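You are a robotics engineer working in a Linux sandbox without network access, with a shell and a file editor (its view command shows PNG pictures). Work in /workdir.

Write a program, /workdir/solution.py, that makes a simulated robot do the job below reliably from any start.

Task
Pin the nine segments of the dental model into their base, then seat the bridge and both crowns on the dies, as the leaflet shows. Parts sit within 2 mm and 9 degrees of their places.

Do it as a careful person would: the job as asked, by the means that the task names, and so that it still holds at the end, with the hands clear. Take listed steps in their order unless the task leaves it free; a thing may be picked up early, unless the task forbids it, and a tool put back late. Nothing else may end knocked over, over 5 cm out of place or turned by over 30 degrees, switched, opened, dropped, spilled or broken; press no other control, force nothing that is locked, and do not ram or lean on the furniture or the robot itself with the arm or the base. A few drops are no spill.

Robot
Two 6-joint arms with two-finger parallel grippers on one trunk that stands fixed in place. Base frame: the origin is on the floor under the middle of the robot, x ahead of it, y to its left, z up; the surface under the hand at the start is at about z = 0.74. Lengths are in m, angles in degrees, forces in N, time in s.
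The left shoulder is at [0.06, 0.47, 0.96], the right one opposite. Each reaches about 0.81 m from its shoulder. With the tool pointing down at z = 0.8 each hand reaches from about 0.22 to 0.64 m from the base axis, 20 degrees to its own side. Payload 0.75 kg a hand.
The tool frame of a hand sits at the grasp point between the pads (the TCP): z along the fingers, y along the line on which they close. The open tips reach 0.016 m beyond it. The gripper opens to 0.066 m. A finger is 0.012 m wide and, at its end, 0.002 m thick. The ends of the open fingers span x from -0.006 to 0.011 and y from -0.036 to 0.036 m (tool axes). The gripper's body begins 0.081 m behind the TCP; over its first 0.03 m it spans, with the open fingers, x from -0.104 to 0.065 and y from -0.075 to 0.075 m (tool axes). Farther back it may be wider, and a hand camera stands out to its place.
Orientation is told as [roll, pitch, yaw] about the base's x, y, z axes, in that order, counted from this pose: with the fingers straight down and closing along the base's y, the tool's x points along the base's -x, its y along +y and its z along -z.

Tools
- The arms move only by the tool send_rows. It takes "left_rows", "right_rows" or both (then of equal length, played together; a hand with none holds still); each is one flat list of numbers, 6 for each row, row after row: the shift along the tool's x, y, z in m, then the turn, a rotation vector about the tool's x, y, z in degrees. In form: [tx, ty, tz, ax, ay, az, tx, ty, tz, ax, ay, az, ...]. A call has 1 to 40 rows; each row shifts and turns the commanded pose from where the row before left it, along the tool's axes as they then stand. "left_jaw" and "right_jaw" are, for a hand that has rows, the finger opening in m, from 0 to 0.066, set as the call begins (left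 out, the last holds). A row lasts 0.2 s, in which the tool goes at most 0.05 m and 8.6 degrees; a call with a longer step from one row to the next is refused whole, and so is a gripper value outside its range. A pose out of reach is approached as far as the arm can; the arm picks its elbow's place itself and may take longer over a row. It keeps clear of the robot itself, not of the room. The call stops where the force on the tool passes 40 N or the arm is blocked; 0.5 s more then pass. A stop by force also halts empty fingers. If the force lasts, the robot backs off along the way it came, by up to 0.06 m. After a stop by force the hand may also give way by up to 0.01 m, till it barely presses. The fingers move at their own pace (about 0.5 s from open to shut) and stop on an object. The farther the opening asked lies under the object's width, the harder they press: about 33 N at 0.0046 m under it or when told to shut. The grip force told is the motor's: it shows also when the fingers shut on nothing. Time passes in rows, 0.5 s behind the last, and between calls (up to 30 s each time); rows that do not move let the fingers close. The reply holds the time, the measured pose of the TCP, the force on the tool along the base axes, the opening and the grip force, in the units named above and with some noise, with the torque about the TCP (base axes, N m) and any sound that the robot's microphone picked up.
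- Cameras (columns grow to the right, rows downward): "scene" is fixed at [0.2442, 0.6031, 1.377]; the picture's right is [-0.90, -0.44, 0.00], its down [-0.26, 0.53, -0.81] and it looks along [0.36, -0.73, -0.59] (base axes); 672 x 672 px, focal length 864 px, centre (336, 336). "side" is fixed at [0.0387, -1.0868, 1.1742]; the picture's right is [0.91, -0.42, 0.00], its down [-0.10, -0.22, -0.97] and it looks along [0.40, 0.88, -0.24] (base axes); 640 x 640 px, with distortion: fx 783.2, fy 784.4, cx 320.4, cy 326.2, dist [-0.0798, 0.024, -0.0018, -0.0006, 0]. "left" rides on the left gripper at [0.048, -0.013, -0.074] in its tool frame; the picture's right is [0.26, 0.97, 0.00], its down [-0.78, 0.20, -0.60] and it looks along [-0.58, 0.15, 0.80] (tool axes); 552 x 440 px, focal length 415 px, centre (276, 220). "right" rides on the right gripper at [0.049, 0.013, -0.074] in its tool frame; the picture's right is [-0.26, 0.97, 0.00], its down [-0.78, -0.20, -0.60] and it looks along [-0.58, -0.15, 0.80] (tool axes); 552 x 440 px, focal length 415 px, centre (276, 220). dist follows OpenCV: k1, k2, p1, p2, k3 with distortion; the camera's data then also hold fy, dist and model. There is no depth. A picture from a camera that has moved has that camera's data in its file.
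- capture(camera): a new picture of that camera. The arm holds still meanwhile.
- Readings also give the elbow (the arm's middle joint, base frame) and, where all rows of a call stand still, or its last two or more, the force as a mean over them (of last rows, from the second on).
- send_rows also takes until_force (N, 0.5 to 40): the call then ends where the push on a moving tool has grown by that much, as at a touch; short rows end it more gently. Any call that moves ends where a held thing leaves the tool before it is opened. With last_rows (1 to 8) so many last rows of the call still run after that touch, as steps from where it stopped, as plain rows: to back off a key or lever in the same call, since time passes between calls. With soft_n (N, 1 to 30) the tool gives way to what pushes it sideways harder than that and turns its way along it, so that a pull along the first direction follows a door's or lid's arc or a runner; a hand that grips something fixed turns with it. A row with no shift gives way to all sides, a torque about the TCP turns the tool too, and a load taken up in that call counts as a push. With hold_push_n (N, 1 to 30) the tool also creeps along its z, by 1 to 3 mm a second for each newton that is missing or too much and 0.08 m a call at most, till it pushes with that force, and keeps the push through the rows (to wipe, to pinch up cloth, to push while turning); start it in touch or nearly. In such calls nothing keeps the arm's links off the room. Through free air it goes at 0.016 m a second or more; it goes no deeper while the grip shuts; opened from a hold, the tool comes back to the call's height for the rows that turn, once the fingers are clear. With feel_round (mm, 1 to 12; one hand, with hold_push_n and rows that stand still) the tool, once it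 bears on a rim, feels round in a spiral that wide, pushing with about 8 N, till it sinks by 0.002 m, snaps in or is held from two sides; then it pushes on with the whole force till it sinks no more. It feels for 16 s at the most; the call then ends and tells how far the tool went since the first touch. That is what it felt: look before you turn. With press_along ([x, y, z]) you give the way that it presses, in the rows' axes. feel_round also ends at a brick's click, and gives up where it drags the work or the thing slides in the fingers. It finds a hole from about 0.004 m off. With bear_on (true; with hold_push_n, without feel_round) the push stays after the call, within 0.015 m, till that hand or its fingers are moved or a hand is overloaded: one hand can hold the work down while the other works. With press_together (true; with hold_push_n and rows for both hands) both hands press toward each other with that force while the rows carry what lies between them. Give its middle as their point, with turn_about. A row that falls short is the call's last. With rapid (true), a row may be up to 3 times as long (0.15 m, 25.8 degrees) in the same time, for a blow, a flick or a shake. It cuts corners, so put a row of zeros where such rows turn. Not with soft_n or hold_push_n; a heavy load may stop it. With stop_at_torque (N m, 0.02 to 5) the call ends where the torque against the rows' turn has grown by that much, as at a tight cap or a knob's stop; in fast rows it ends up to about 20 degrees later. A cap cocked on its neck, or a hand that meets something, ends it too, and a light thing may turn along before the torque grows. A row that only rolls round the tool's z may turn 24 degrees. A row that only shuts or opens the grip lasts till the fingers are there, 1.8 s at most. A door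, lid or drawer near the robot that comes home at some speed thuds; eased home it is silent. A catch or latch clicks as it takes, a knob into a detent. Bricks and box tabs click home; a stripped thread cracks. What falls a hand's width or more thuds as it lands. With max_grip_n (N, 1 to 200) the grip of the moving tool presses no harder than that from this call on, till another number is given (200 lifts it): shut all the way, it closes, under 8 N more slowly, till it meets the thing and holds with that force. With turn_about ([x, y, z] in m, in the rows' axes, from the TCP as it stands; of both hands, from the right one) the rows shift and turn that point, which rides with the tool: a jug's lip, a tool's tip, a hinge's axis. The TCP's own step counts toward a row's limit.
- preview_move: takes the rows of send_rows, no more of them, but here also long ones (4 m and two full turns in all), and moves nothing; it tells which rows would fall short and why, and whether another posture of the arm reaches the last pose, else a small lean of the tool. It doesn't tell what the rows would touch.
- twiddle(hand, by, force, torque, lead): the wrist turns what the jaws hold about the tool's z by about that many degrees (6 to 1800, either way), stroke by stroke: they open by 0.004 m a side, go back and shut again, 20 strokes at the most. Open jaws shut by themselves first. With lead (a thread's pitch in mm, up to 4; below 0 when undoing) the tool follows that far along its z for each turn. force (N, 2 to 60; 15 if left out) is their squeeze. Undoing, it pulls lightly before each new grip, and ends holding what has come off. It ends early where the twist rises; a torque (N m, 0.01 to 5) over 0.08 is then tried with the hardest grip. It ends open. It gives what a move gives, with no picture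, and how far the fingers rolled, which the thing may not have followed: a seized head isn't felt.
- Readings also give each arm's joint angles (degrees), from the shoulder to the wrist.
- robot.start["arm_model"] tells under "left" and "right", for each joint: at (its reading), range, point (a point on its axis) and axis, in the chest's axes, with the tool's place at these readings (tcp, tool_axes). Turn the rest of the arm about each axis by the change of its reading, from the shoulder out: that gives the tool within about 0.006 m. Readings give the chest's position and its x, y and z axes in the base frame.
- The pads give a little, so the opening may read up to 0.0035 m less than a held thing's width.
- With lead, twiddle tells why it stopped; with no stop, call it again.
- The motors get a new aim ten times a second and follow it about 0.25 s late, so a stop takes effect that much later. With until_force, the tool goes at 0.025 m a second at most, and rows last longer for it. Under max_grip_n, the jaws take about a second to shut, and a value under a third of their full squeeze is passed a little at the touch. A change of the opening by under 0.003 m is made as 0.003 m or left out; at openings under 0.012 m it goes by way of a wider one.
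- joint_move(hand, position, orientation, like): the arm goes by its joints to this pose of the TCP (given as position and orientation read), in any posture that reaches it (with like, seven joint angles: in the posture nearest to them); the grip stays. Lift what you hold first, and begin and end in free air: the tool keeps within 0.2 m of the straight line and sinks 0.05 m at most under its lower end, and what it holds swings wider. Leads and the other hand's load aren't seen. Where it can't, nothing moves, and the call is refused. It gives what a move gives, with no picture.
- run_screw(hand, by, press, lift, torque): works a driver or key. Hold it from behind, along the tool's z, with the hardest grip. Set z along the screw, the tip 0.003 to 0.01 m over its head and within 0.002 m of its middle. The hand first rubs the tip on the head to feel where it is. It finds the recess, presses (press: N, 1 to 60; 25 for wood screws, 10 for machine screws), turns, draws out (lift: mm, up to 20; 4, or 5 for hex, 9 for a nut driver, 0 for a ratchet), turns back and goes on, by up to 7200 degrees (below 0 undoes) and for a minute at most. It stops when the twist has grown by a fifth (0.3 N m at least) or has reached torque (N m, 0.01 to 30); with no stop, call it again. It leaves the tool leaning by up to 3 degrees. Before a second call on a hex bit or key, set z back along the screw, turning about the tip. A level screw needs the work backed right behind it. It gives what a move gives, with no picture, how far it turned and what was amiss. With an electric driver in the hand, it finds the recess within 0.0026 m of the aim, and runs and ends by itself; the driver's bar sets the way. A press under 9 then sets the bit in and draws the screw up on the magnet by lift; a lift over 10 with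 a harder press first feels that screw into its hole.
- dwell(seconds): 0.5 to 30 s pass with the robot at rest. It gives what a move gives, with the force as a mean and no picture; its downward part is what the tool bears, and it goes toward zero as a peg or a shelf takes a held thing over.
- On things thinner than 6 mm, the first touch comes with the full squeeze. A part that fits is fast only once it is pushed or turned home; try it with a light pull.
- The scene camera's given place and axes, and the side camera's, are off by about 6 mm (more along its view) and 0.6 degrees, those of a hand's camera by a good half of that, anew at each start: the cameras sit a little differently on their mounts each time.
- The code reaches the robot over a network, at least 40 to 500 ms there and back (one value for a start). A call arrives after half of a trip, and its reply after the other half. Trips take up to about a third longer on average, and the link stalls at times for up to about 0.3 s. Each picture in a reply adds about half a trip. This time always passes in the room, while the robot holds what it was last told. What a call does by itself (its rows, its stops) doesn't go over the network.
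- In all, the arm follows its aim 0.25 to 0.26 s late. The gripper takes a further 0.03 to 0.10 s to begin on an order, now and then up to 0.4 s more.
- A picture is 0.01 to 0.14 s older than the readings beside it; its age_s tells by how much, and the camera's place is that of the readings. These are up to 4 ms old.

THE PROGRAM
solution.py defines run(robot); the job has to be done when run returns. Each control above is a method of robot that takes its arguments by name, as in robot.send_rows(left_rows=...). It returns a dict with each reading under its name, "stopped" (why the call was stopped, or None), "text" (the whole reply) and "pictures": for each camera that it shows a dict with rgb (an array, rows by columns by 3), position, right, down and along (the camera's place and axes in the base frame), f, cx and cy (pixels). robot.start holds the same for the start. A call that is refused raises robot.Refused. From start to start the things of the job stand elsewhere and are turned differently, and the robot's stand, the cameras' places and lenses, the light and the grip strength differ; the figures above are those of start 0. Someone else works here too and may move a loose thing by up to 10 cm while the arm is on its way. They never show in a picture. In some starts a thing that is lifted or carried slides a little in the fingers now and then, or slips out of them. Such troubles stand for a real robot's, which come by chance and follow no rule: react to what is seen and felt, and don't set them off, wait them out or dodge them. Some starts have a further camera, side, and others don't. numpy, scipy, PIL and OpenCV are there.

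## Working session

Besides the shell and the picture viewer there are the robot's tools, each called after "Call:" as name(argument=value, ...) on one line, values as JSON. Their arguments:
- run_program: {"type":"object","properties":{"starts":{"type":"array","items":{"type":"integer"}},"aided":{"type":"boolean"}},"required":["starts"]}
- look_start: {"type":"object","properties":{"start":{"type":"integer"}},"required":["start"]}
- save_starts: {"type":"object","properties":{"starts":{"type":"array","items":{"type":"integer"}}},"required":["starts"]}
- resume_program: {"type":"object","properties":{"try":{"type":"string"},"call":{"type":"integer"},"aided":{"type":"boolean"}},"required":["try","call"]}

Start 0 reads:
t: 0.0
left_position: [0.3429, 0.083, 1.0098]
left_orientation: [1.0, 0.8, -0.3]
left_wrist_force: [-0.1, 0.0, -0.4]
left_moment: [0.02, -0.01, 0.0]
left_grip_width: 0.066
left_grasp_force: 0.0
left_joint angles: [53.8, 25.8, 0.0, 63.1, 0.1, 92.4, 53.4]
left_elbow: [0.169, 0.321, 1.2041]
right_position: [0.341, -0.2413, 1.0279]
right_orientation: [-0.6, 0.8, 0.1]
right_wrist_force: [0.6, 0.2, 0.6]
right_moment: [0.01, 0.01, 0.01]
right_grip_width: 0.066
right_grasp_force: 0.0
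right_joint angles: [39.1, 1.5, 0.0, 94.4, 0.1, 85.2, 38.9]
right_elbow: [0.1119, -0.427, 1.2581]
chest position: [0.0001, 0.0, 0.96]
chest axes: [[1.0, 0.0, 0.0], [0.0, 1.0, 0.0], [0.0, 0.0, 1.0]]
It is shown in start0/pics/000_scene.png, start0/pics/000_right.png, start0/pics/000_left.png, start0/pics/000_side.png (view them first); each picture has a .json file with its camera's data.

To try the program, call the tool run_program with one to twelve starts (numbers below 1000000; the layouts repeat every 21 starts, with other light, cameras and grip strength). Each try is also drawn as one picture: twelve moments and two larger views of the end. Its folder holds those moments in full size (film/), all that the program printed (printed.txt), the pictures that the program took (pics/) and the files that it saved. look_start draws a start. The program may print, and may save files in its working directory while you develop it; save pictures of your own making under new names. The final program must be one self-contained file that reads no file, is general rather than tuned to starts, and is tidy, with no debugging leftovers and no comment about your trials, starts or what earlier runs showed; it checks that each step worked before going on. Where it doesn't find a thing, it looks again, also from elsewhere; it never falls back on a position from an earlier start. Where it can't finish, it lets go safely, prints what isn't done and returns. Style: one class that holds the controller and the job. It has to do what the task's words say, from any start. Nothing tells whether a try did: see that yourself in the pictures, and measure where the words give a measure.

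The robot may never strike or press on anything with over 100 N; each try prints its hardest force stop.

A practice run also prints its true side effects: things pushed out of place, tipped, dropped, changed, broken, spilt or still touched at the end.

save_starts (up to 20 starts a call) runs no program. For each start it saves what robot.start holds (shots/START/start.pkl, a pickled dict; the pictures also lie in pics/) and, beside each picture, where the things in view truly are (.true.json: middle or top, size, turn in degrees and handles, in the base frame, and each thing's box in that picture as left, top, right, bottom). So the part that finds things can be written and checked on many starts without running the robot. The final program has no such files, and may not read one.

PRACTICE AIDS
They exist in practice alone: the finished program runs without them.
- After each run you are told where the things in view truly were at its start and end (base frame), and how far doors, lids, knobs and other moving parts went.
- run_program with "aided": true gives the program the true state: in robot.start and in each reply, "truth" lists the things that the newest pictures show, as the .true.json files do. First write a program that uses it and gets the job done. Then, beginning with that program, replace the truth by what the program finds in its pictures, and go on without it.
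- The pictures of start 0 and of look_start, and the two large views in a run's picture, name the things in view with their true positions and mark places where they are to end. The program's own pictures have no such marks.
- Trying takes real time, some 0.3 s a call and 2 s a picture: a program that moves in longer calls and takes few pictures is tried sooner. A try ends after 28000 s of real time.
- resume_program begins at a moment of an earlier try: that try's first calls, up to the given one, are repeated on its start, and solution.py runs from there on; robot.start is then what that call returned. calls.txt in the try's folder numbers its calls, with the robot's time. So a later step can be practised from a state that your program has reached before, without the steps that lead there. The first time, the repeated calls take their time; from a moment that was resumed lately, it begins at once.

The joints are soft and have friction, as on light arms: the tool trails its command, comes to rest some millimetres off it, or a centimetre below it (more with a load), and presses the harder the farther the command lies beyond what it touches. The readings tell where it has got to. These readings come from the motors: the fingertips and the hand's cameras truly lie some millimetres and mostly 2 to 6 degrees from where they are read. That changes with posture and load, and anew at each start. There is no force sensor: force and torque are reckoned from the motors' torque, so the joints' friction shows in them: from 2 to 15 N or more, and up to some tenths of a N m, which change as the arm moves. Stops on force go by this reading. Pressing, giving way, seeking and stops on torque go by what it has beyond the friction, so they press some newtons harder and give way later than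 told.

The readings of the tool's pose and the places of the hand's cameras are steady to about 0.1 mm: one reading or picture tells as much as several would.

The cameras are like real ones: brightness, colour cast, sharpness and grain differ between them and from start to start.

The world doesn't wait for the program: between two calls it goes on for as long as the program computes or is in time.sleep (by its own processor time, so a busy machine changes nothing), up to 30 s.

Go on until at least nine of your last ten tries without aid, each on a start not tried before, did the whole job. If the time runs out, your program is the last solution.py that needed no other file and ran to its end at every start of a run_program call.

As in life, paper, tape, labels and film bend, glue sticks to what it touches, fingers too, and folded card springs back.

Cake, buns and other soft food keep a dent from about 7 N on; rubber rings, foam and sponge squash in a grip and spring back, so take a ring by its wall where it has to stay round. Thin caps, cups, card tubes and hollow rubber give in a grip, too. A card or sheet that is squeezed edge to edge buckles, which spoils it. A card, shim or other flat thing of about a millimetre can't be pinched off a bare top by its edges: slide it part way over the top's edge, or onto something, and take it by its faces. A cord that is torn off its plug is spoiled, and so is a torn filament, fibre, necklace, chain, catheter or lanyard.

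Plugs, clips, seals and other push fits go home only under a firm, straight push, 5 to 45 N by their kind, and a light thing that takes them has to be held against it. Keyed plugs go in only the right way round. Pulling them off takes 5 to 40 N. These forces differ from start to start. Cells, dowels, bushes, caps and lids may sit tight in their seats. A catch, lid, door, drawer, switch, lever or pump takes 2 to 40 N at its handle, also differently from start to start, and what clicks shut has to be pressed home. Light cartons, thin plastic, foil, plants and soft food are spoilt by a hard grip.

```bash
cd /workdir; ls -laR . | head -50; for f in start0/pics/*.json; do echo $f; cat $f; echo; done; nproc; free -g; python3 -V
```

```text
.:
total 16
drwxr-xr-x  4 agent agent 4096 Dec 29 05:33 .
drwxr-xr-x 22 root  root  4096 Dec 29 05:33 ..
drwxr-xr-x  2 agent agent 4096 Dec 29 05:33 pics
drwxr-xr-x  3 agent agent 4096 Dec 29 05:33 start0

./pics:
total 8
drwxr-xr-x 2 agent agent 4096 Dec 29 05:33 .
drwxr-xr-x 4 agent agent 4096 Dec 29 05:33 ..

./start0:
total 12
drwxr-xr-x 3 agent agent 4096 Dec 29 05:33 .
drwxr-xr-x 4 agent agent 4096 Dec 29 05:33 ..
drwxr-xr-x 2 agent agent 4096 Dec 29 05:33 pics

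./start0/pics:
total 1876
drwxr-xr-x 2 agent agent   4096 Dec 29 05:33 .
drwxr-xr-x 3 agent agent   4096 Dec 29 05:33 ..
-rw-r--r-- 1 agent agent    195 Jan  1  1970 000_left.json
-rw-r--r-- 1 agent agent 345821 Jan  1  1970 000_left.png
-rw-r--r-- 1 agent agent    201 Jan  1  1970 000_right.json
-rw-r--r-- 1 agent agent 372106 Jan  1  1970 000_right.png
-rw-r--r-- 1 agent agent    196 Jan  1  1970 000_scene.json
-rw-r--r-- 1 agent agent 556675 Jan  1  1970 000_scene.png
-rw-r--r-- 1 agent agent    278 Jan  1  1970 000_side.json
-rw-r--r-- 1 agent agent 617716 Jan  1  1970 000_side.png
start0/pics/000_left.json
{"position": [0.2957, 0.0683, 1.0851], "right": [-0.249, 0.9683, 0.0195], "down": [0.7857, 0.1902, 0.5887], "along": [0.5663, 0.1619, -0.8081], "f": 415.4, "cx": 276.0, "cy": 220.0, "age_s": 0.1}
start0/pics/000_right.json
{"position": [0.2937, -0.2271, 1.1019], "right": [0.2551, 0.9668, -0.0159], "down": [0.7845, -0.1973, 0.5879], "along": [0.5653, -0.1625, -0.8088], "f": 415.4, "cx": 276.0, "cy": 220.0, "age_s": 0.104}
start0/pics/000_scene.json
{"position": [0.2442, 0.6031, 1.377], "right": [-0.8979, -0.4401, 0.0], "down": [-0.2595, 0.5295, -0.8077], "along": [0.3554, -0.7252, -0.5897], "f": 863.6, "cx": 336.0, "cy": 336.0, "age_s": 0.1}
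start0/pics/000_side.json
{"position": [0.0387, -1.0868, 1.1742], "right": [0.9089, -0.4171, 0.0], "down": [-0.1002, -0.2183, -0.9707], "along": [0.4049, 0.8822, -0.2402], "f": 783.2, "cx": 320.4, "cy": 326.2, "fy": 784.4, "dist": [-0.0798, 0.024, -0.0018, -0.0006, 0], "model": "radial", "age_s": 0.105}
2
               total        used        free      shared  buff/cache   available
Mem:               3           0           3           0           0           3
Swap:              0           0           0
Python 3.13.15
```

View /workdir/start0/pics/000_scene.png

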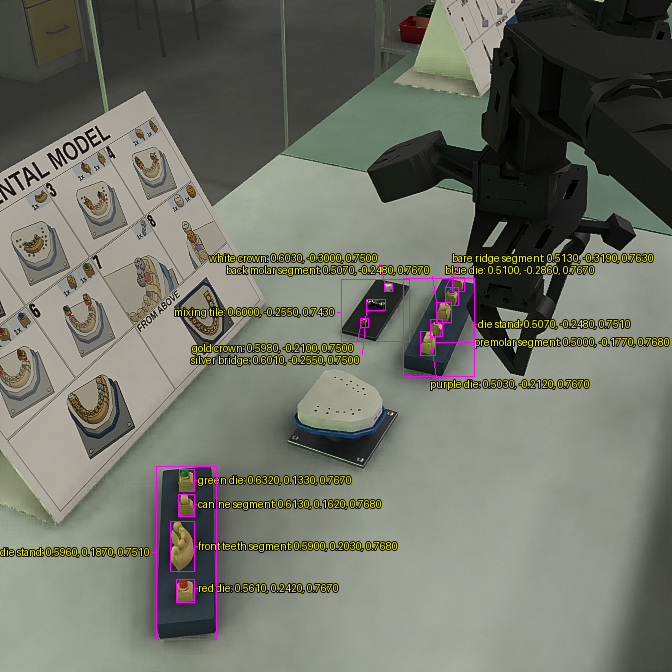

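View /workdir/start0/pics/000_right.png

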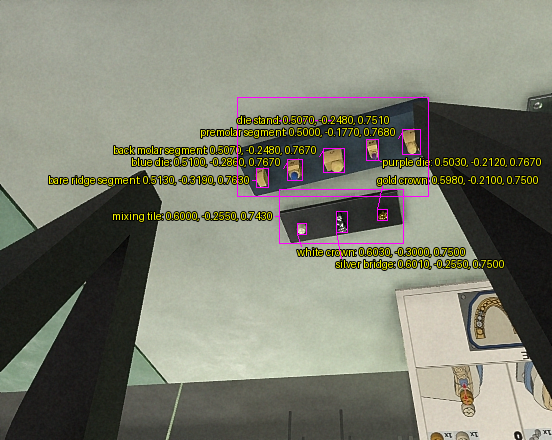

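View /workdir/start0/pics/000_left.png

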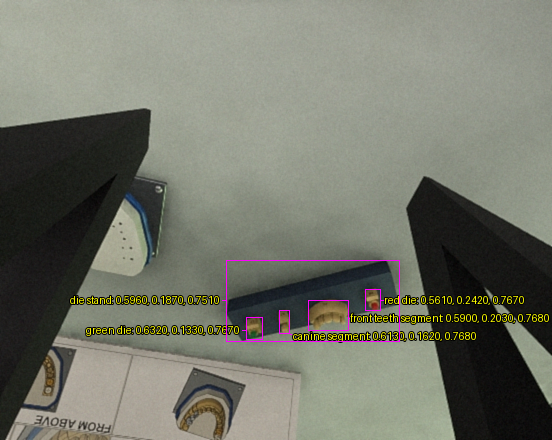

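View /workdir/start0/pics/000_side.png

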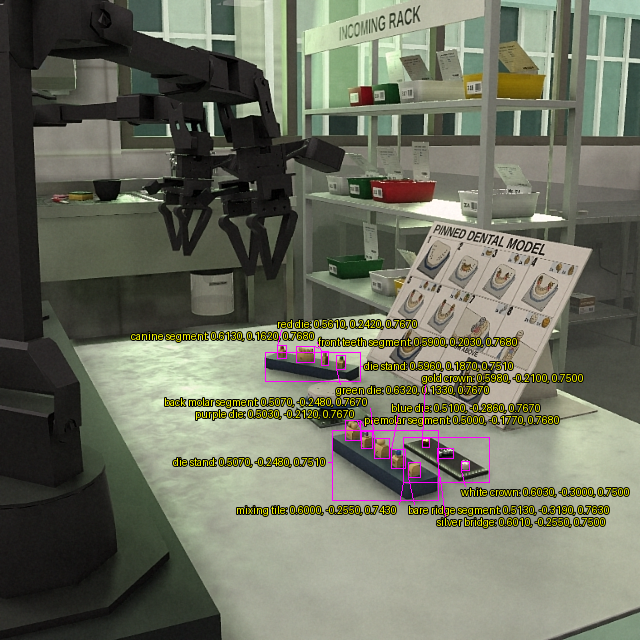

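Call:
save_starts(starts=[0,1,2,3,4,5,6,7,8,9,10,11,12,13,14,15,16,17,18,19])

```text
shots/0: start.pkl, pics/000_scene.true.json, pics/000_right.true.json, pics/000_left.true.json, pics/000_side.true.json
shots/1: start.pkl, pics/000_scene.true.json, pics/000_right.true.json, pics/000_left.true.json, pics/000_side.true.json
shots/2: start.pkl, pics/000_scene.true.json, pics/000_right.true.json, pics/000_left.true.json, pics/000_side.true.json
shots/3: start.pkl, pics/000_scene.true.json, pics/000_right.true.json, pics/000_left.true.json, pics/000_side.true.json
shots/4: start.pkl, pics/000_scene.true.json, pics/000_right.true.json, pics/000_left.true.json, pics/000_side.true.json
shots/5: start.pkl, pics/000_scene.true.json, pics/000_right.true.json, pics/000_left.true.json, pics/000_side.true.json
shots/6: start.pkl, pics/000_scene.true.json, pics/000_right.true.json, pics/000_left.true.json, pics/000_side.true.json
shots/7: start.pkl, pics/000_scene.true.json, pics/000_right.true.json, pics/000_left.true.json, pics/000_side.true.json
shots/8: start.pkl, pics/000_scene.true.json, pics/000_right.true.json, pics/000_left.true.json, pics/000_side.true.json
shots/9: start.pkl, pics/000_scene.true.json, pics/000_right.true.json, pics/000_left.true.json, pics/000_side.true.json
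shots/10: start.pkl, pics/000_scene.true.json, pics/000_right.true.json, pics/000_left.true.json, pics/000_side.true.json
shots/11: start.pkl, pics/000_scene.true.json, pics/000_right.true.json, pics/000_left.true.json, pics/000_side.true.json
shots/12: start.pkl, pics/000_scene.true.json, pics/000_right.true.json, pics/000_left.true.json, pics/000_side.true.json
shots/13: start.pkl, pics/000_scene.true.json, pics/000_right.true.json, pics/000_left.true.json, pics/000_side.true.json
shots/14: start.pkl, pics/000_scene.true.json, pics/000_right.true.json, pics/000_left.true.json, pics/000_side.true.json
shots/15: start.pkl, pics/000_scene.true.json, pics/000_right.true.json, pics/000_left.true.json, pics/000_side.true.json
shots/16: start.pkl, pics/000_scene.true.json, pics/000_right.true.json, pics/000_left.true.json, pics/000_side.true.json
shots/17: start.pkl, pics/000_scene.true.json, pics/000_right.true.json, pics/000_left.true.json, pics/000_side.true.json
shots/18: start.pkl, pics/000_scene.true.json, pics/000_right.true.json, pics/000_left.true.json, pics/000_side.true.json
shots/19: start.pkl, pics/000_scene.true.json, pics/000_right.true.json, pics/000_left.true.json, pics/000_side.true.json
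```

Call:
save_starts(starts=[20,21,22,23,24,25,26,27,28,29,30,31,32,33,34,35,36,37,38,39])

```text
shots/20: start.pkl, pics/000_scene.true.json, pics/000_right.true.json, pics/000_left.true.json, pics/000_side.true.json
shots/21: start.pkl, pics/000_scene.true.json, pics/000_right.true.json, pics/000_left.true.json, pics/000_side.true.json
shots/22: start.pkl, pics/000_scene.true.json, pics/000_right.true.json, pics/000_left.true.json, pics/000_side.true.json
shots/23: start.pkl, pics/000_scene.true.json, pics/000_right.true.json, pics/000_left.true.json, pics/000_side.true.json
shots/24: start.pkl, pics/000_scene.true.json, pics/000_right.true.json, pics/000_left.true.json, pics/000_side.true.json
shots/25: start.pkl, pics/000_scene.true.json, pics/000_right.true.json, pics/000_left.true.json, pics/000_side.true.json
shots/26: start.pkl, pics/000_scene.true.json, pics/000_right.true.json, pics/000_left.true.json, pics/000_side.true.json
shots/27: start.pkl, pics/000_scene.true.json, pics/000_right.true.json, pics/000_left.true.json, pics/000_side.true.json
shots/28: start.pkl, pics/000_scene.true.json, pics/000_right.true.json, pics/000_left.true.json, pics/000_side.true.json
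shots/29: start.pkl, pics/000_scene.true.json, pics/000_right.true.json, pics/000_left.true.json, pics/000_side.true.json
shots/30: start.pkl, pics/000_scene.true.json, pics/000_right.true.json, pics/000_left.true.json, pics/000_side.true.json
shots/31: start.pkl, pics/000_scene.true.json, pics/000_right.true.json, pics/000_left.true.json, pics/000_side.true.json
shots/32: start.pkl, pics/000_scene.true.json, pics/000_right.true.json, pics/000_left.true.json, pics/000_side.true.json
shots/33: start.pkl, pics/000_scene.true.json, pics/000_right.true.json, pics/000_left.true.json, pics/000_side.true.json
shots/34: start.pkl, pics/000_scene.true.json, pics/000_right.true.json, pics/000_left.true.json, pics/000_side.true.json
shots/35: start.pkl, pics/000_scene.true.json, pics/000_right.true.json, pics/000_left.true.json, pics/000_side.true.json
shots/36: start.pkl, pics/000_scene.true.json, pics/000_right.true.json, pics/000_left.true.json, pics/000_side.true.json
shots/37: start.pkl, pics/000_scene.true.json, pics/000_right.true.json, pics/000_left.true.json, pics/000_side.true.json
shots/38: start.pkl, pics/000_scene.true.json, pics/000_right.true.json, pics/000_left.true.json, pics/000_side.true.json
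shots/39: start.pkl, pics/000_scene.true.json, pics/000_right.true.json, pics/000_left.true.json, pics/000_side.true.json
```

```bash
cd /workdir; ls -R shots/0 shots/1; cat shots/0/pics/000_scene.true.json; echo; python3 -c "
import pickle
d=pickle.load(open('shots/0/start.pkl','rb'))
for k,v in d.items():
    if k=='pictures':
        for c,p in v.items():
            print(c,{a:(b.shape if hasattr(b,'shape') and b.ndim>1 else b) for a,b in p.items()})
    else: print(k,':',v)
"; pip list 2>/dev/null; which gcc g++ cc
```

```text
shots/0:
pics
start.pkl

shots/0/pics:
000_left.json
000_left.png
000_left.true.json
000_right.json
000_right.png
000_right.true.json
000_scene.json
000_scene.png
000_scene.true.json
000_side.json
000_side.png
000_side.true.json

shots/1:
pics
start.pkl

shots/1/pics:
000_left.json
000_left.png
000_left.true.json
000_right.json
000_right.png
000_right.true.json
000_scene.json
000_scene.png
000_scene.true.json
000_side.json
000_side.png
000_side.true.json
{"time_s": 0.0, "things": [{"name": "front teeth segment", "centre": [0.59, 0.203, 0.768], "size": [0.042, 0.02, 0.034], "yaw": -57.0, "tilt": 0, "foot_top_z": [0.751, 0.785], "box": [170, 521, 194, 571]}, {"name": "canine segment", "centre": [0.613, 0.162, 0.768], "size": [0.008, 0.014, 0.034], "yaw": -57.0, "tilt": 0, "foot_top_z": [0.751, 0.785], "box": [178, 494, 194, 516]}, {"name": "premolar segment", "centre": [0.5, -0.177, 0.768], "size": [0.017, 0.014, 0.033], "yaw": -85.0, "tilt": 0, "foot_top_z": [0.751, 0.784], "box": [420, 331, 435, 355]}, {"name": "blue die", "centre": [0.51, -0.286, 0.767], "size": [0.012, 0.014, 0.032], "yaw": -85.0, "tilt": 0, "foot_top_z": [0.751, 0.782], "box": [445, 287, 458, 305]}, {"name": "green die", "centre": [0.632, 0.133, 0.767], "size": [0.014, 0.014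, 0.032], "yaw": -57.0, "tilt": 0, "foot_top_z": [0.751, 0.782], "box": [179, 469, 194, 491]}, {"name": "purple die", "centre": [0.503, -0.212, 0.767], "size": [0.008, 0.014, 0.032], "yaw": -85.0, "tilt": 0, "foot_top_z": [0.751, 0.782], "box": [430, 319, 442, 336]}, {"name": "bare ridge segment", "centre": [0.513, -0.319, 0.763], "size": [0.008, 0.014, 0.025], "yaw": -85.0, "tilt": 0, "foot_top_z": [0.751, 0.776], "box": [452, 277, 464, 291]}, {"name": "red die", "centre": [0.561, 0.242, 0.767], "size": [0.012, 0.014, 0.032], "yaw": -57.0, "tilt": 0, "foot_top_z": [0.751, 0.782], "box": [176, 579, 194, 602]}, {"name": "back molar segment", "centre": [0.507, -0.248, 0.767], "size": [0.017, 0.014, 0.033], "yaw": -85.0, "tilt": 0, "foot_top_z": [0.751, 0.784], "box": [436, 302, 451, 322]}, {"name": "gold crown", "centre": [0.598, -0.21, 0.75], "size": [0.01, 0.01, 0.008], "yaw": -87.0, "tilt": 0, "foot_top_z": [0.746, 0.754], "box": [360, 318, 368, 327]}, {"name": "white crown", "centre": [0.603, -0.3, 0.75], "size": [0.01, 0.01, 0.008], "yaw": -87.0, "tilt": 0, "foot_top_z": [0.746, 0.754], "box": [384, 283, 392, 291]}, {"name": "silver bridge", "centre": [0.601, -0.255, 0.75], "size": [0.026, 0.01, 0.008], "yaw": 3.0, "tilt": 0, "foot_top_z": [0.746, 0.754], "box": [366, 299, 385, 310]}, {"name": "die stand", "centre": [0.507, -0.248, 0.751], "size": [0.18, 0.048, 0.022], "yaw": -85.0, "tilt": 0, "foot_top_z": [0.74, 0.762], "box": [403, 278, 474, 376]}, {"name": "die stand", "centre": [0.596, 0.187, 0.751], "size": [0.18, 0.048, 0.022], "yaw": -57.0, "tilt": 0, "foot_top_z": [0.74, 0.762], "box": [156, 466, 216, 639]}, {"name": "mixing tile", "centre": [0.6, -0.255, 0.743], "size": [0.13, 0.048, 0.006], "yaw": -87.0, "tilt": 0, "foot_top_z": [0.74, 0.746], "box": [341,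 279, 409, 341]}]}
stopped : None
text : t: 0.0
left_position: [0.3429, 0.083, 1.0098]
left_orientation: [1.0, 0.8, -0.3]
left_wrist_force: [-0.1, 0.0, -0.4]
left_moment: [0.02, -0.01, 0.0]
left_grip_width: 0.066
left_grasp_force: 0.0
left_joint angles: [53.8, 25.8, 0.0, 63.1, 0.1, 92.4, 53.4]
left_elbow: [0.169, 0.321, 1.2041]
right_position: [0.341, -0.2413, 1.0279]
right_orientation: [-0.6, 0.8, 0.1]
right_wrist_force: [0.6, 0.2, 0.6]
right_moment: [0.01, 0.01, 0.01]
right_grip_width: 0.066
right_grasp_force: 0.0
right_joint angles: [39.1, 1.5, 0.0, 94.4, 0.1, 85.2, 38.9]
right_elbow: [0.1119, -0.427, 1.2581]
chest position: [0.0001, 0.0, 0.96]
chest axes: [[1.0, 0.0, 0.0], [0.0, 1.0, 0.0], [0.0, 0.0, 1.0]]
t : 0.0
left_position : [0.3429, 0.083, 1.0098]
left_orientation : [1.0, 0.8, -0.3]
left_wrist_force : [-0.1, 0.0, -0.4]
left_moment : [0.02, -0.01, 0.0]
left_grip_width : 0.066
left_grasp_force : 0.0
left_joint angles : [53.8, 25.8, 0.0, 63.1, 0.1, 92.4, 53.4]
left_elbow : [0.169, 0.321, 1.2041]
right_position : [0.341, -0.2413, 1.0279]
right_orientation : [-0.6, 0.8, 0.1]
right_wrist_force : [0.6, 0.2, 0.6]
right_moment : [0.01, 0.01, 0.01]
right_grip_width : 0.066
right_grasp_force : 0.0
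right_joint angles : [39.1, 1.5, 0.0, 94.4, 0.1, 85.2, 38.9]
right_elbow : [0.1119, -0.427, 1.2581]
chest position : [0.0001, 0.0, 0.96]
chest axes : [[1.0, 0.0, 0.0], [0.0, 1.0, 0.0], [0.0, 0.0, 1.0]]
scene {'position': array([0.2442, 0.6031, 1.377 ]), 'right': array([-0.8979, -0.4401,  0.    ]), 'down': array([-0.2595,  0.5295, -0.8077]), 'along': array([ 0.3554, -0.7252, -0.5897]), 'f': 863.6, 'cx': 336.0, 'cy': 336.0, 'age_s': 0.1, 'rgb': (672, 672, 3)}
right {'position': array([ 0.2937, -0.2271,  1.1019]), 'right': array([ 0.2551,  0.9668, -0.0159]), 'down': array([ 0.7845, -0.1973,  0.5879]), 'along': array([ 0.5653, -0.1625, -0.8088]), 'f': 415.4, 'cx': 276.0, 'cy': 220.0, 'age_s': 0.104, 'rgb': (440, 552, 3)}
left {'position': array([0.2957, 0.0683, 1.0851]), 'right': array([-0.249 ,  0.9683,  0.0195]), 'down': array([0.7857, 0.1902, 0.5887]), 'along': array([ 0.5663,  0.1619, -0.8081]), 'f': 415.4, 'cx': 276.0, 'cy': 220.0, 'age_s': 0.1, 'rgb': (440, 552, 3)}
side {'position': array([ 0.0387, -1.0868,  1.1742]), 'right': array([ 0.9089, -0.4171,  0.    ]), 'down': array([-0.1002, -0.2183, -0.9707]), 'along': array([ 0.4049,  0.8822, -0.2402]), 'f': 783.2, 'cx': 320.4, 'cy': 326.2, 'fy': 784.4, 'dist': array([-0.0798,  0.024 , -0.0018, -0.0006,  0.    ]), 'model': 'radial', 'age_s': 0.105, 'rgb': (640, 640, 3)}
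arm_model : {'left': {'at': [53.81, 25.8, 0.0, 63.15, 0.09, 92.39, 53.44], 'range': [[-175.0, 175.0], [-104.0, 70.0], [0.0, 0.0], [2.0, 178.0], [-175.0, 175.0], [-105.0, 126.0], [-175.0, 175.0]], 'point': [[0.06, 0.47, -0.0481], [0.06, 0.47, 0.0], [0.06, 0.47, 0.0], [0.1688, 0.3213, 0.2442], [0.2868, 0.16, 0.2478], [0.3459, 0.0793, 0.2497], [0.3443, 0.0811, 0.1449]], 'axis': [[0.0, 0.0, -1.0], [0.8071, 0.5905, 0.0], [0.0, 0.0, 0.0], [0.8071, 0.5905, 0.0], [-0.5904, 0.8069, -0.0183], [0.8071, 0.5905, -0.0016], [0.0151, -0.018, 0.9997]], 'slides': [False, False, False, False, False, False, False], 'tcp': [0.3429, 0.0829, 0.05], 'tool_axes': [[-0.9999, 0.0056, 0.0144], [0.0058, 0.9998, 0.0179], [-0.0143, 0.018, -0.9997]]}, 'right': {'at': [39.11, 1.52, 0.0, 94.38, 0.07, 85.18, 38.94], 'range': [[-175.0, 175.0], [-104.0, 70.0], [0.0, 0.0], [2.0, 178.0], [-175.0, 175.0], [-105.0, 126.0], [-175.0, 175.0]], 'point': [[0.06, -0.47, -0.048], [0.06, -0.47, 0.0], [0.06, -0.47, 0.0], [0.1124, -0.4274, 0.2983], [0.2667, -0.3019, 0.2777], [0.3439, -0.2392, 0.2675], [0.3423, -0.2403, 0.1627]], 'axis': [[0.0, 0.0, 1.0], [-0.6308, 0.776, 0.0], [0.0, 0.0, 0.0], [-0.6308, 0.776, 0.0], [0.7718, 0.6275, -0.1028], [-0.6307, 0.776, 0.0012], [-0.0154, -0.011, -0.9998]], 'slides': [False, False, False, False, False, False, False], 'tcp': [0.3409, -0.2414, 0.0678], 'tool_axes': [[-0.9999, -0.002, 0.0146], [-0.0022, 0.9999, -0.0109], [-0.0146, -0.011, -0.9998]]}}which: no gcc in (/usr/local/sbin:/usr/local/bin:/usr/sbin:/usr/bin:/sbin:/bin)
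which: no g++ in (/usr/local/sbin:/usr/local/bin:/usr/sbin:/usr/bin:/sbin:/bin)
which: no cc in (/usr/local/sbin:/usr/local/bin:/usr/sbin:/usr/bin:/sbin:/bin)
```

```bash
cd /workdir; mkdir -p tmp; python3 -c "
import sys,pkgutil
print([m.name for m in pkgutil.iter_modules() if 'site-packages' in str(m.module_finder)])
import cv2,numpy,scipy;print(cv2.__version__,numpy.__version__,scipy.__version__)
"
python3 - <<'E'
import cv2,numpy as np,os
ims=[]
for s in range(21):
    im=cv2.imread(f'shots/{s}/pics/000_scene.png')
    im=cv2.resize(im,(448,448),interpolation=cv2.INTER_AREA)
    cv2.putText(im,str(s),(5,25),0,0.8,(0,255,255),2)
    ims.append(im)
ims+= [np.zeros_like(ims[0])]*3
for k in range(2):
    cv2.imwrite(f'tmp/sheet{k}.png',np.vstack([np.hstack(ims[k*12+r*4:k*12+r*4+4]) for r in range(3)]))
im=cv2.imread('shots/0/pics/000_side.png')
cv2.imwrite('tmp/leaf.png',cv2.resize(im[210:440,360:600],None,fx=5,fy=5,interpolation=cv2.INTER_CUBIC))
E
```

```text
['OpenGL', 'PIL', 'absl', 'etils', 'fsspec', 'glfw', 'importlib_resources', 'mujoco', 'numpy', 'scipy', 'typing_extensions', 'zipp']
4.12.0 2.3.5 1.16.1
```

View /workdir/tmp/sheet0.png

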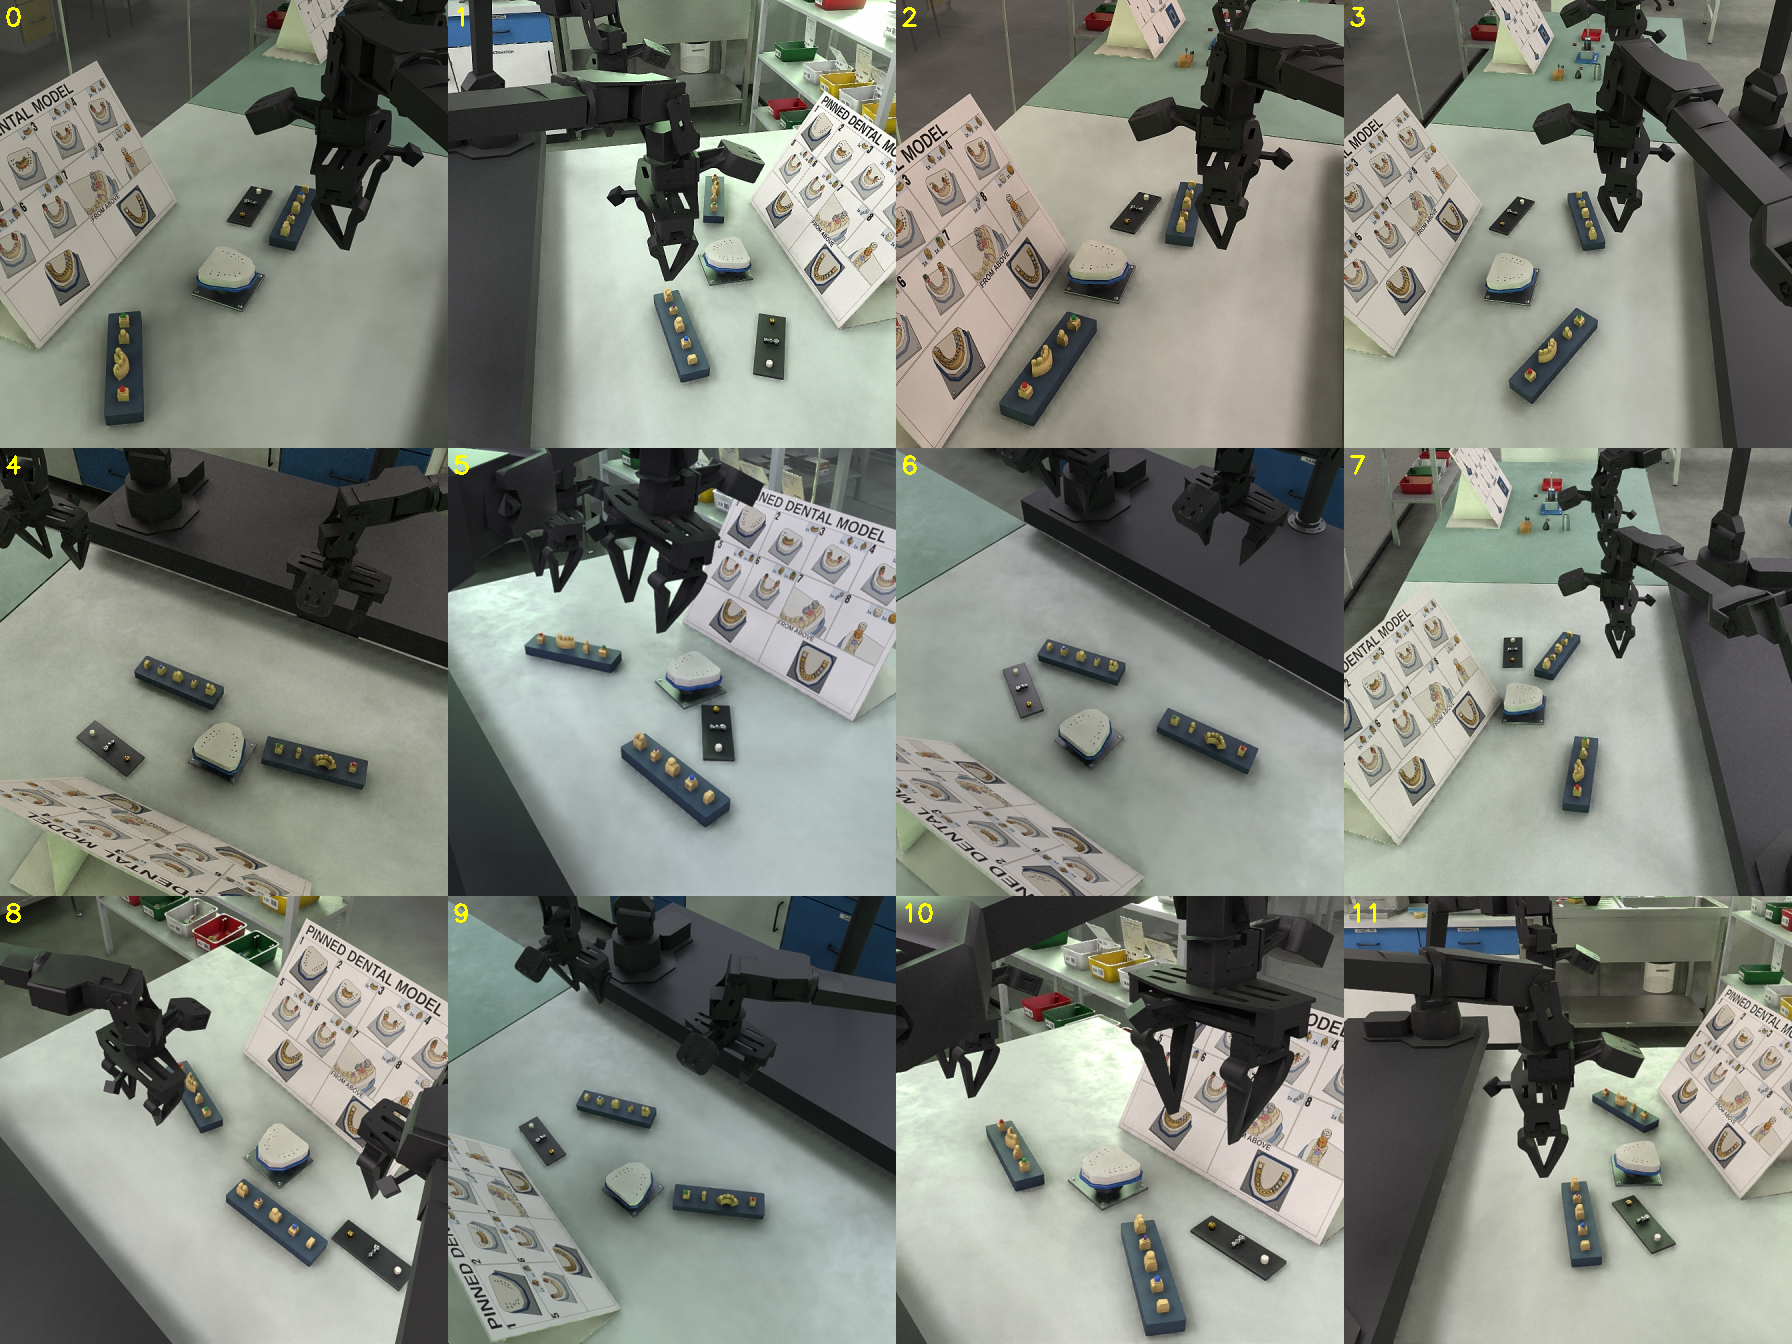

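View /workdir/tmp/leaf.png

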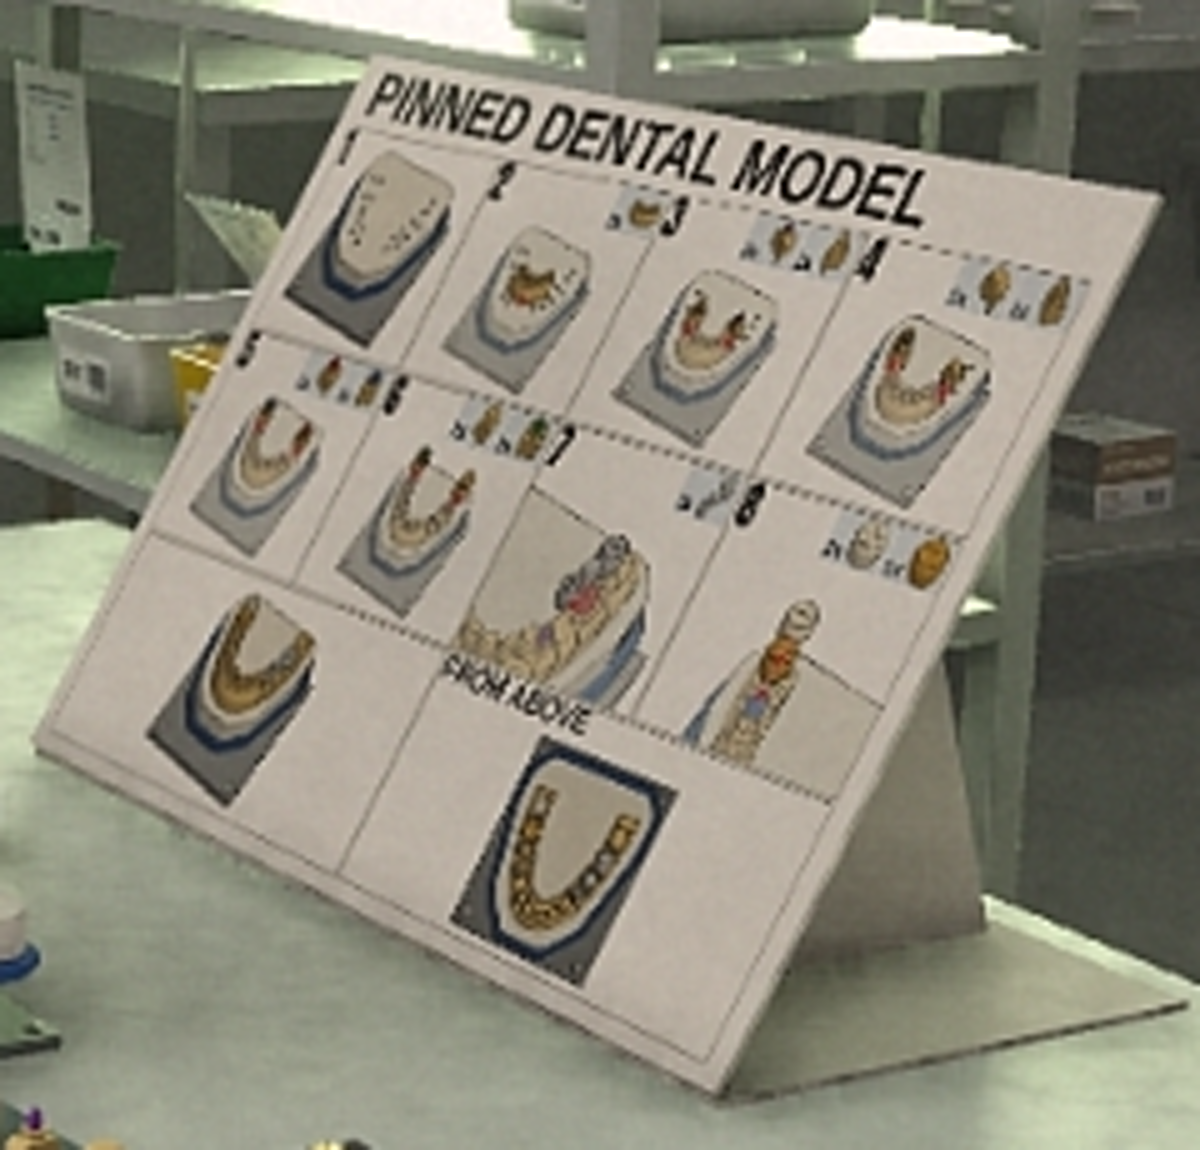

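```bash
cd /workdir; python3 - <<'E'
import json,glob,pickle,numpy as np
for s in range(24):
    T={}
    for f in glob.glob(f'shots/{s}/pics/*.true.json'):
        for t in json.load(open(f))['things']:
            k=t['name']
            if k=='die stand': k+= 'L' if t['centre'][1]>0 else 'R'
            T[k]=t
    d=pickle.load(open(f'shots/{s}/start.pkl','rb'))
    print(s,list(d['pictures']),{c:(p['rgb'].shape[:2],p['f'], 'dist' in p) for c,p in d['pictures'].items()})
    print('   ',' | '.join(f"{k} {T[k]['centre']} {T[k]['yaw']}" for k in ['die standL','die standR','mixing tile'] if k in T), sorted(set(T)-{'die standL','die standR','mixing tile'}).__len__(), d['left_position'],d['right_position'],d['chest position'])
    if s==0: names=set(T)
    if set(T)-names: print('EXTRA',set(T)-names)
E
```

```text
0 ['scene', 'right', 'left', 'side'] {'scene': ((672, 672), 863.6, False), 'right': ((440, 552), 415.4, False), 'left': ((440, 552), 415.4, False), 'side': ((640, 640), 783.2, True)}
    die standL [0.596, 0.187, 0.751] -57.0 | die standR [0.507, -0.248, 0.751] -85.0 | mixing tile [0.6, -0.255, 0.743] -87.0 12 [0.3429, 0.083, 1.0098] [0.341, -0.2413, 1.0279] [0.0001, 0.0, 0.96]
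1 ['scene', 'right', 'left', 'side'] {'scene': ((672, 672), 691.7, False), 'right': ((440, 552), 415.4, False), 'left': ((440, 552), 415.4, False), 'side': ((640, 640), 783.2, True)}
    die standL [0.582, 0.207, 0.751] -106.0 | die standR [0.413, -0.187, 0.751] -86.0 | mixing tile [0.559, -0.235, 0.743] -114.0 12 [0.3382, 0.1038, 1.0187] [0.3768, -0.2645, 0.9974] [0.0, -0.0001, 0.9601]
2 ['scene', 'right', 'left', 'side'] {'scene': ((672, 672), 921.7, False), 'right': ((440, 552), 415.4, False), 'left': ((440, 552), 415.4, False), 'side': ((640, 640), 783.2, True)}
    die standL [0.541, 0.167, 0.751] -96.0 | die standR [0.449, -0.244, 0.751] -86.0 | mixing tile [0.539, -0.232, 0.743] -98.0 13 [0.3433, 0.08, 0.9632] [0.4062, -0.3167, 1.0588] [0.0001, 0.0001, 0.9597]
EXTRA {'leaflet'}
3 ['scene', 'right', 'left', 'side'] {'scene': ((672, 672), 678.9, False), 'right': ((440, 552), 415.4, False), 'left': ((440, 552), 415.4, False), 'side': ((640, 640), 637.2, True)}
    die standL [0.43, 0.113, 0.751] -118.0 | die standR [0.425, -0.236, 0.751] -71.0 | mixing tile [0.592, -0.235, 0.743] -106.0 12 [0.3496, 0.0448, 1.0173] [0.3614, -0.2617, 1.0678] [-0.0, -0.0001, 0.9601]
4 ['scene', 'right', 'left', 'side'] {'scene': ((672, 672), 731.0, False), 'right': ((440, 552), 415.4, False), 'left': ((440, 552), 415.4, False), 'side': ((640, 640), 783.2, True)}
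    die standL [0.485, 0.123, 0.751] -79.0 | die standR [0.443, -0.18, 0.751] -89.0 | mixing tile [0.624, -0.218, 0.743] -100.0 12 [0.3467, 0.0656, 0.9634] [0.4605, -0.3795, 1.0002] [-0.0001, -0.0002, 0.96]
5 ['scene', 'right', 'left', 'side'] {'scene': ((672, 672), 857.0, False), 'right': ((440, 552), 415.4, False), 'left': ((440, 552), 415.4, False), 'side': ((640, 640), 608.4, True)}
    die standL [0.406, 0.166, 0.751] -53.0 | die standR [0.39, -0.207, 0.751] -81.0 | mixing tile [0.508, -0.153, 0.743] -124.0 12 [0.3462, 0.0636, 0.9624] [0.3426, -0.2403, 1.0545] [0.0, 0.0001, 0.96]
6 ['scene', 'right', 'left', 'side'] {'scene': ((672, 672), 704.3, False), 'right': ((440, 552), 415.4, False), 'left': ((440, 552), 415.4, False), 'side': ((640, 640), 783.2, True)}
    die standL [0.406, 0.138, 0.751] -79.0 | die standR [0.42, -0.164, 0.751] -71.0 | mixing tile [0.544, -0.209, 0.743] -115.0 12 [0.2868, 0.0335, 1.0549] [0.3522, -0.2252, 1.0711] [0.0001, -0.0001, 0.96]
7 ['scene', 'right', 'left', 'side'] {'scene': ((672, 672), 923.2, False), 'right': ((440, 552), 415.4, False), 'left': ((440, 552), 415.4, False), 'side': ((640, 640), 783.2, True)}
    die standL [0.416, 0.166, 0.751] -96.0 | die standR [0.475, -0.231, 0.751] -110.0 | mixing tile [0.588, -0.254, 0.743] -85.0 13 [0.3508, 0.0313, 0.9625] [0.3604, -0.3331, 0.9929] [0.0001, 0.0001, 0.9601]
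EXTRA {'leaflet'}
8 ['scene', 'right', 'left', 'side'] {'scene': ((672, 672), 802.2, False), 'right': ((440, 552), 415.4, False), 'left': ((440, 552), 415.4, False), 'side': ((640, 640), 633.3, True)}
    die standL [0.524, 0.19, 0.751] -107.0 | die standR [0.439, -0.118, 0.751] -85.0 | mixing tile [0.515, -0.263, 0.743] -87.0 13 [0.3449, 0.0747, 0.963] [0.4222, -0.3035, 1.0418] [0.0001, -0.0, 0.9602]
EXTRA {'leaflet'}
9 ['scene', 'right', 'left', 'side'] {'scene': ((672, 672), 662.2, False), 'right': ((440, 552), 415.4, False), 'left': ((440, 552), 415.4, False), 'side': ((640, 640), 625.6, True)}
    die standL [0.451, 0.122, 0.751] -55.0 | die standR [0.422, -0.197, 0.751] -66.0 | mixing tile [0.588, -0.264, 0.743] -100.0 12 [0.3511, 0.0319, 0.9899] [0.3715, -0.3009, 0.996] [0.0, 0.0002, 0.9601]
10 ['scene', 'right', 'left', 'side'] {'scene': ((672, 672), 917.6, False), 'right': ((440, 552), 415.4, False), 'left': ((440, 552), 415.4, False), 'side': ((640, 640), 783.2, True)}
    die standL [0.458, 0.123, 0.751] -102.0 | die standR [0.465, -0.225, 0.751] -118.0 | mixing tile [0.598, -0.252, 0.743] -84.0 12 [0.3515, 0.0268, 0.9623] [0.3875, -0.3634, 1.086] [0.0001, 0.0, 0.9597]
11 ['scene', 'right', 'left', 'side'] {'scene': ((672, 672), 697.5, False), 'right': ((440, 552), 415.4, False), 'left': ((440, 552), 415.4, False), 'side': ((640, 640), 592.5, True)}
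    die standL [0.543, 0.185, 0.751] -53.0 | die standR [0.423, -0.175, 0.751] -85.0 | mixing tile [0.531, -0.174, 0.743] -66.0 12 [0.3478, 0.0614, 1.0149] [0.3729, -0.3001, 0.9939] [-0.0001, 0.0001, 0.9602]
12 ['scene', 'right', 'left', 'side'] {'scene': ((672, 672), 923.2, False), 'right': ((440, 552), 415.4, False), 'left': ((440, 552), 415.4, False), 'side': ((640, 640), 611.6, True)}
    die standL [0.505, 0.188, 0.751] -78.0 | die standR [0.475, -0.177, 0.751] -66.0 | mixing tile [0.593, -0.239, 0.743] -107.0 13 [0.3449, 0.0774, 1.0244] [0.4344, -0.3043, 0.9877] [-0.0002, 0.0001, 0.9601]
EXTRA {'leaflet'}
13 ['scene', 'right', 'left', 'side'] {'scene': ((672, 672), 748.3, False), 'right': ((440, 552), 415.4, False), 'left': ((440, 552), 415.4, False), 'side': ((640, 640), 783.2, True)}
    die standL [0.512, 0.123, 0.751] -90.0 | die standR [0.41, -0.235, 0.751] -77.0 | mixing tile [0.521, -0.241, 0.743] -70.0 13 [0.3519, 0.0154, 0.9616] [0.4218, -0.3045, 1.0165] [-0.0001, 0.0002, 0.96]
EXTRA {'leaflet'}
14 ['scene', 'right', 'left', 'side'] {'scene': ((672, 672), 807.6, False), 'right': ((440, 552), 415.4, False), 'left': ((440, 552), 415.4, False), 'side': ((640, 640), 783.2, True)}
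    die standL [0.431, 0.135, 0.751] -85.0 | die standR [0.485, -0.206, 0.751] -63.0 | mixing tile [0.605, -0.245, 0.743] -78.0 13 [0.3433, 0.0835, 0.9626] [0.3982, -0.264, 1.0193] [-0.0, 0.0, 0.9601]
EXTRA {'leaflet'}
15 ['scene', 'right', 'left', 'side'] {'scene': ((672, 672), 627.0, False), 'right': ((440, 552), 415.4, False), 'left': ((440, 552), 415.4, False), 'side': ((640, 640), 736.2, True)}
    die standL [0.404, 0.1, 0.751] -70.0 | die standR [0.38, -0.179, 0.751] -122.0 | mixing tile [0.531, -0.234, 0.743] -91.0 12 [0.2869, 0.0334, 1.0436] [0.345, -0.2358, 1.0935] [0.0001, 0.0001, 0.96]
16 ['scene', 'right', 'left', 'side'] {'scene': ((672, 672), 887.9, False), 'right': ((440, 552), 415.4, False), 'left': ((440, 552), 415.4, False), 'side': ((640, 640), 783.2, True)}
    die standL [0.4, 0.159, 0.751] -77.0 | die standR [0.476, -0.241, 0.751] -73.0 | mixing tile [0.613, -0.247, 0.743] -125.0 12 [0.3454, 0.0714, 0.9629] [0.3469, -0.2319, 0.9913] [-0.0001, -0.0001, 0.9598]
17 ['scene', 'right', 'left', 'side'] {'scene': ((672, 672), 790.0, False), 'right': ((440, 552), 415.4, False), 'left': ((440, 552), 415.4, False), 'side': ((640, 640), 757.0, True)}
    die standL [0.529, 0.151, 0.751] -95.0 | die standR [0.475, -0.192, 0.751] -93.0 | mixing tile [0.588, -0.23, 0.743] -112.0 12 [0.3489, 0.0513, 0.9628] [0.3399, -0.2441, 1.0933] [-0.0001, 0.0, 0.9599]
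18 ['scene', 'right', 'left', 'side'] {'scene': ((672, 672), 650.4, False), 'right': ((440, 552), 415.4, False), 'left': ((440, 552), 415.4, False), 'side': ((640, 640), 783.2, True)}
    die standL [0.494, 0.154, 0.751] -108.0 | die standR [0.444, -0.219, 0.751] -61.0 | mixing tile [0.611, -0.219, 0.743] -106.0 12 [0.3486, 0.0528, 0.9626] [0.3208, -0.2689, 1.0599] [0.0, -0.0, 0.9601]
19 ['scene', 'right', 'left', 'side'] {'scene': ((672, 672), 923.2, False), 'right': ((440, 552), 415.4, False), 'left': ((440, 552), 415.4, False), 'side': ((640, 640), 748.0, True)}
    die standL [0.409, 0.158, 0.751] -107.0 | die standR [0.466, -0.235, 0.751] -83.0 | mixing tile [0.573, -0.23, 0.743] -59.0 13 [0.3484, 0.054, 0.9625] [0.434, -0.3076, 0.9984] [0.0, 0.0001, 0.9601]
EXTRA {'leaflet'}
20 ['scene', 'right', 'left', 'side'] {'scene': ((672, 672), 923.2, False), 'right': ((440, 552), 415.4, False), 'left': ((440, 552), 415.4, False), 'side': ((640, 640), 567.2, True)}
    die standL [0.52, 0.15, 0.751] -53.0 | die standR [0.414, -0.157, 0.751] -101.0 | mixing tile [0.549, -0.195, 0.743] -114.0 12 [0.3371, 0.1064, 1.0206] [0.3667, -0.2004, 1.0183] [-0.0001, 0.0, 0.9599]
21 ['scene', 'right', 'left', 'side'] {'scene': ((672, 672), 923.2, False), 'right': ((440, 552), 415.4, False), 'left': ((440, 552), 415.4, False), 'side': ((640, 640), 772.1, True)}
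    die standR [0.507, -0.248, 0.751] -85.0 | mixing tile [0.6, -0.255, 0.743] -87.0 12 [0.2824, 0.0605, 1.0518] [0.4037, -0.2401, 1.0082] [0.0, -0.0001, 0.9599]
22 ['scene', 'right', 'left', 'side'] {'scene': ((672, 672), 711.8, False), 'right': ((440, 552), 415.4, False), 'left': ((440, 552), 415.4, False), 'side': ((640, 640), 783.2, True)}
    die standL [0.582, 0.207, 0.751] -106.0 | die standR [0.413, -0.187, 0.751] -86.0 | mixing tile [0.559, -0.235, 0.743] -114.0 13 [0.3454, 0.0731, 0.9628] [0.3581, -0.2893, 0.9938] [-0.0, -0.0001, 0.9601]
EXTRA {'leaflet'}
23 ['scene', 'right', 'left', 'side'] {'scene': ((672, 672), 906.3, False), 'right': ((440, 552), 415.4, False), 'left': ((440, 552), 415.4, False), 'side': ((640, 640), 783.2, True)}
    die standL [0.541, 0.167, 0.751] -96.0 | die standR [0.449, -0.244, 0.751] -86.0 | mixing tile [0.539, -0.232, 0.743] -98.0 13 [0.3491, 0.0473, 1.0104] [0.437, -0.3391, 1.0499] [0.0001, -0.0002, 0.96]
EXTRA {'leaflet'}
```

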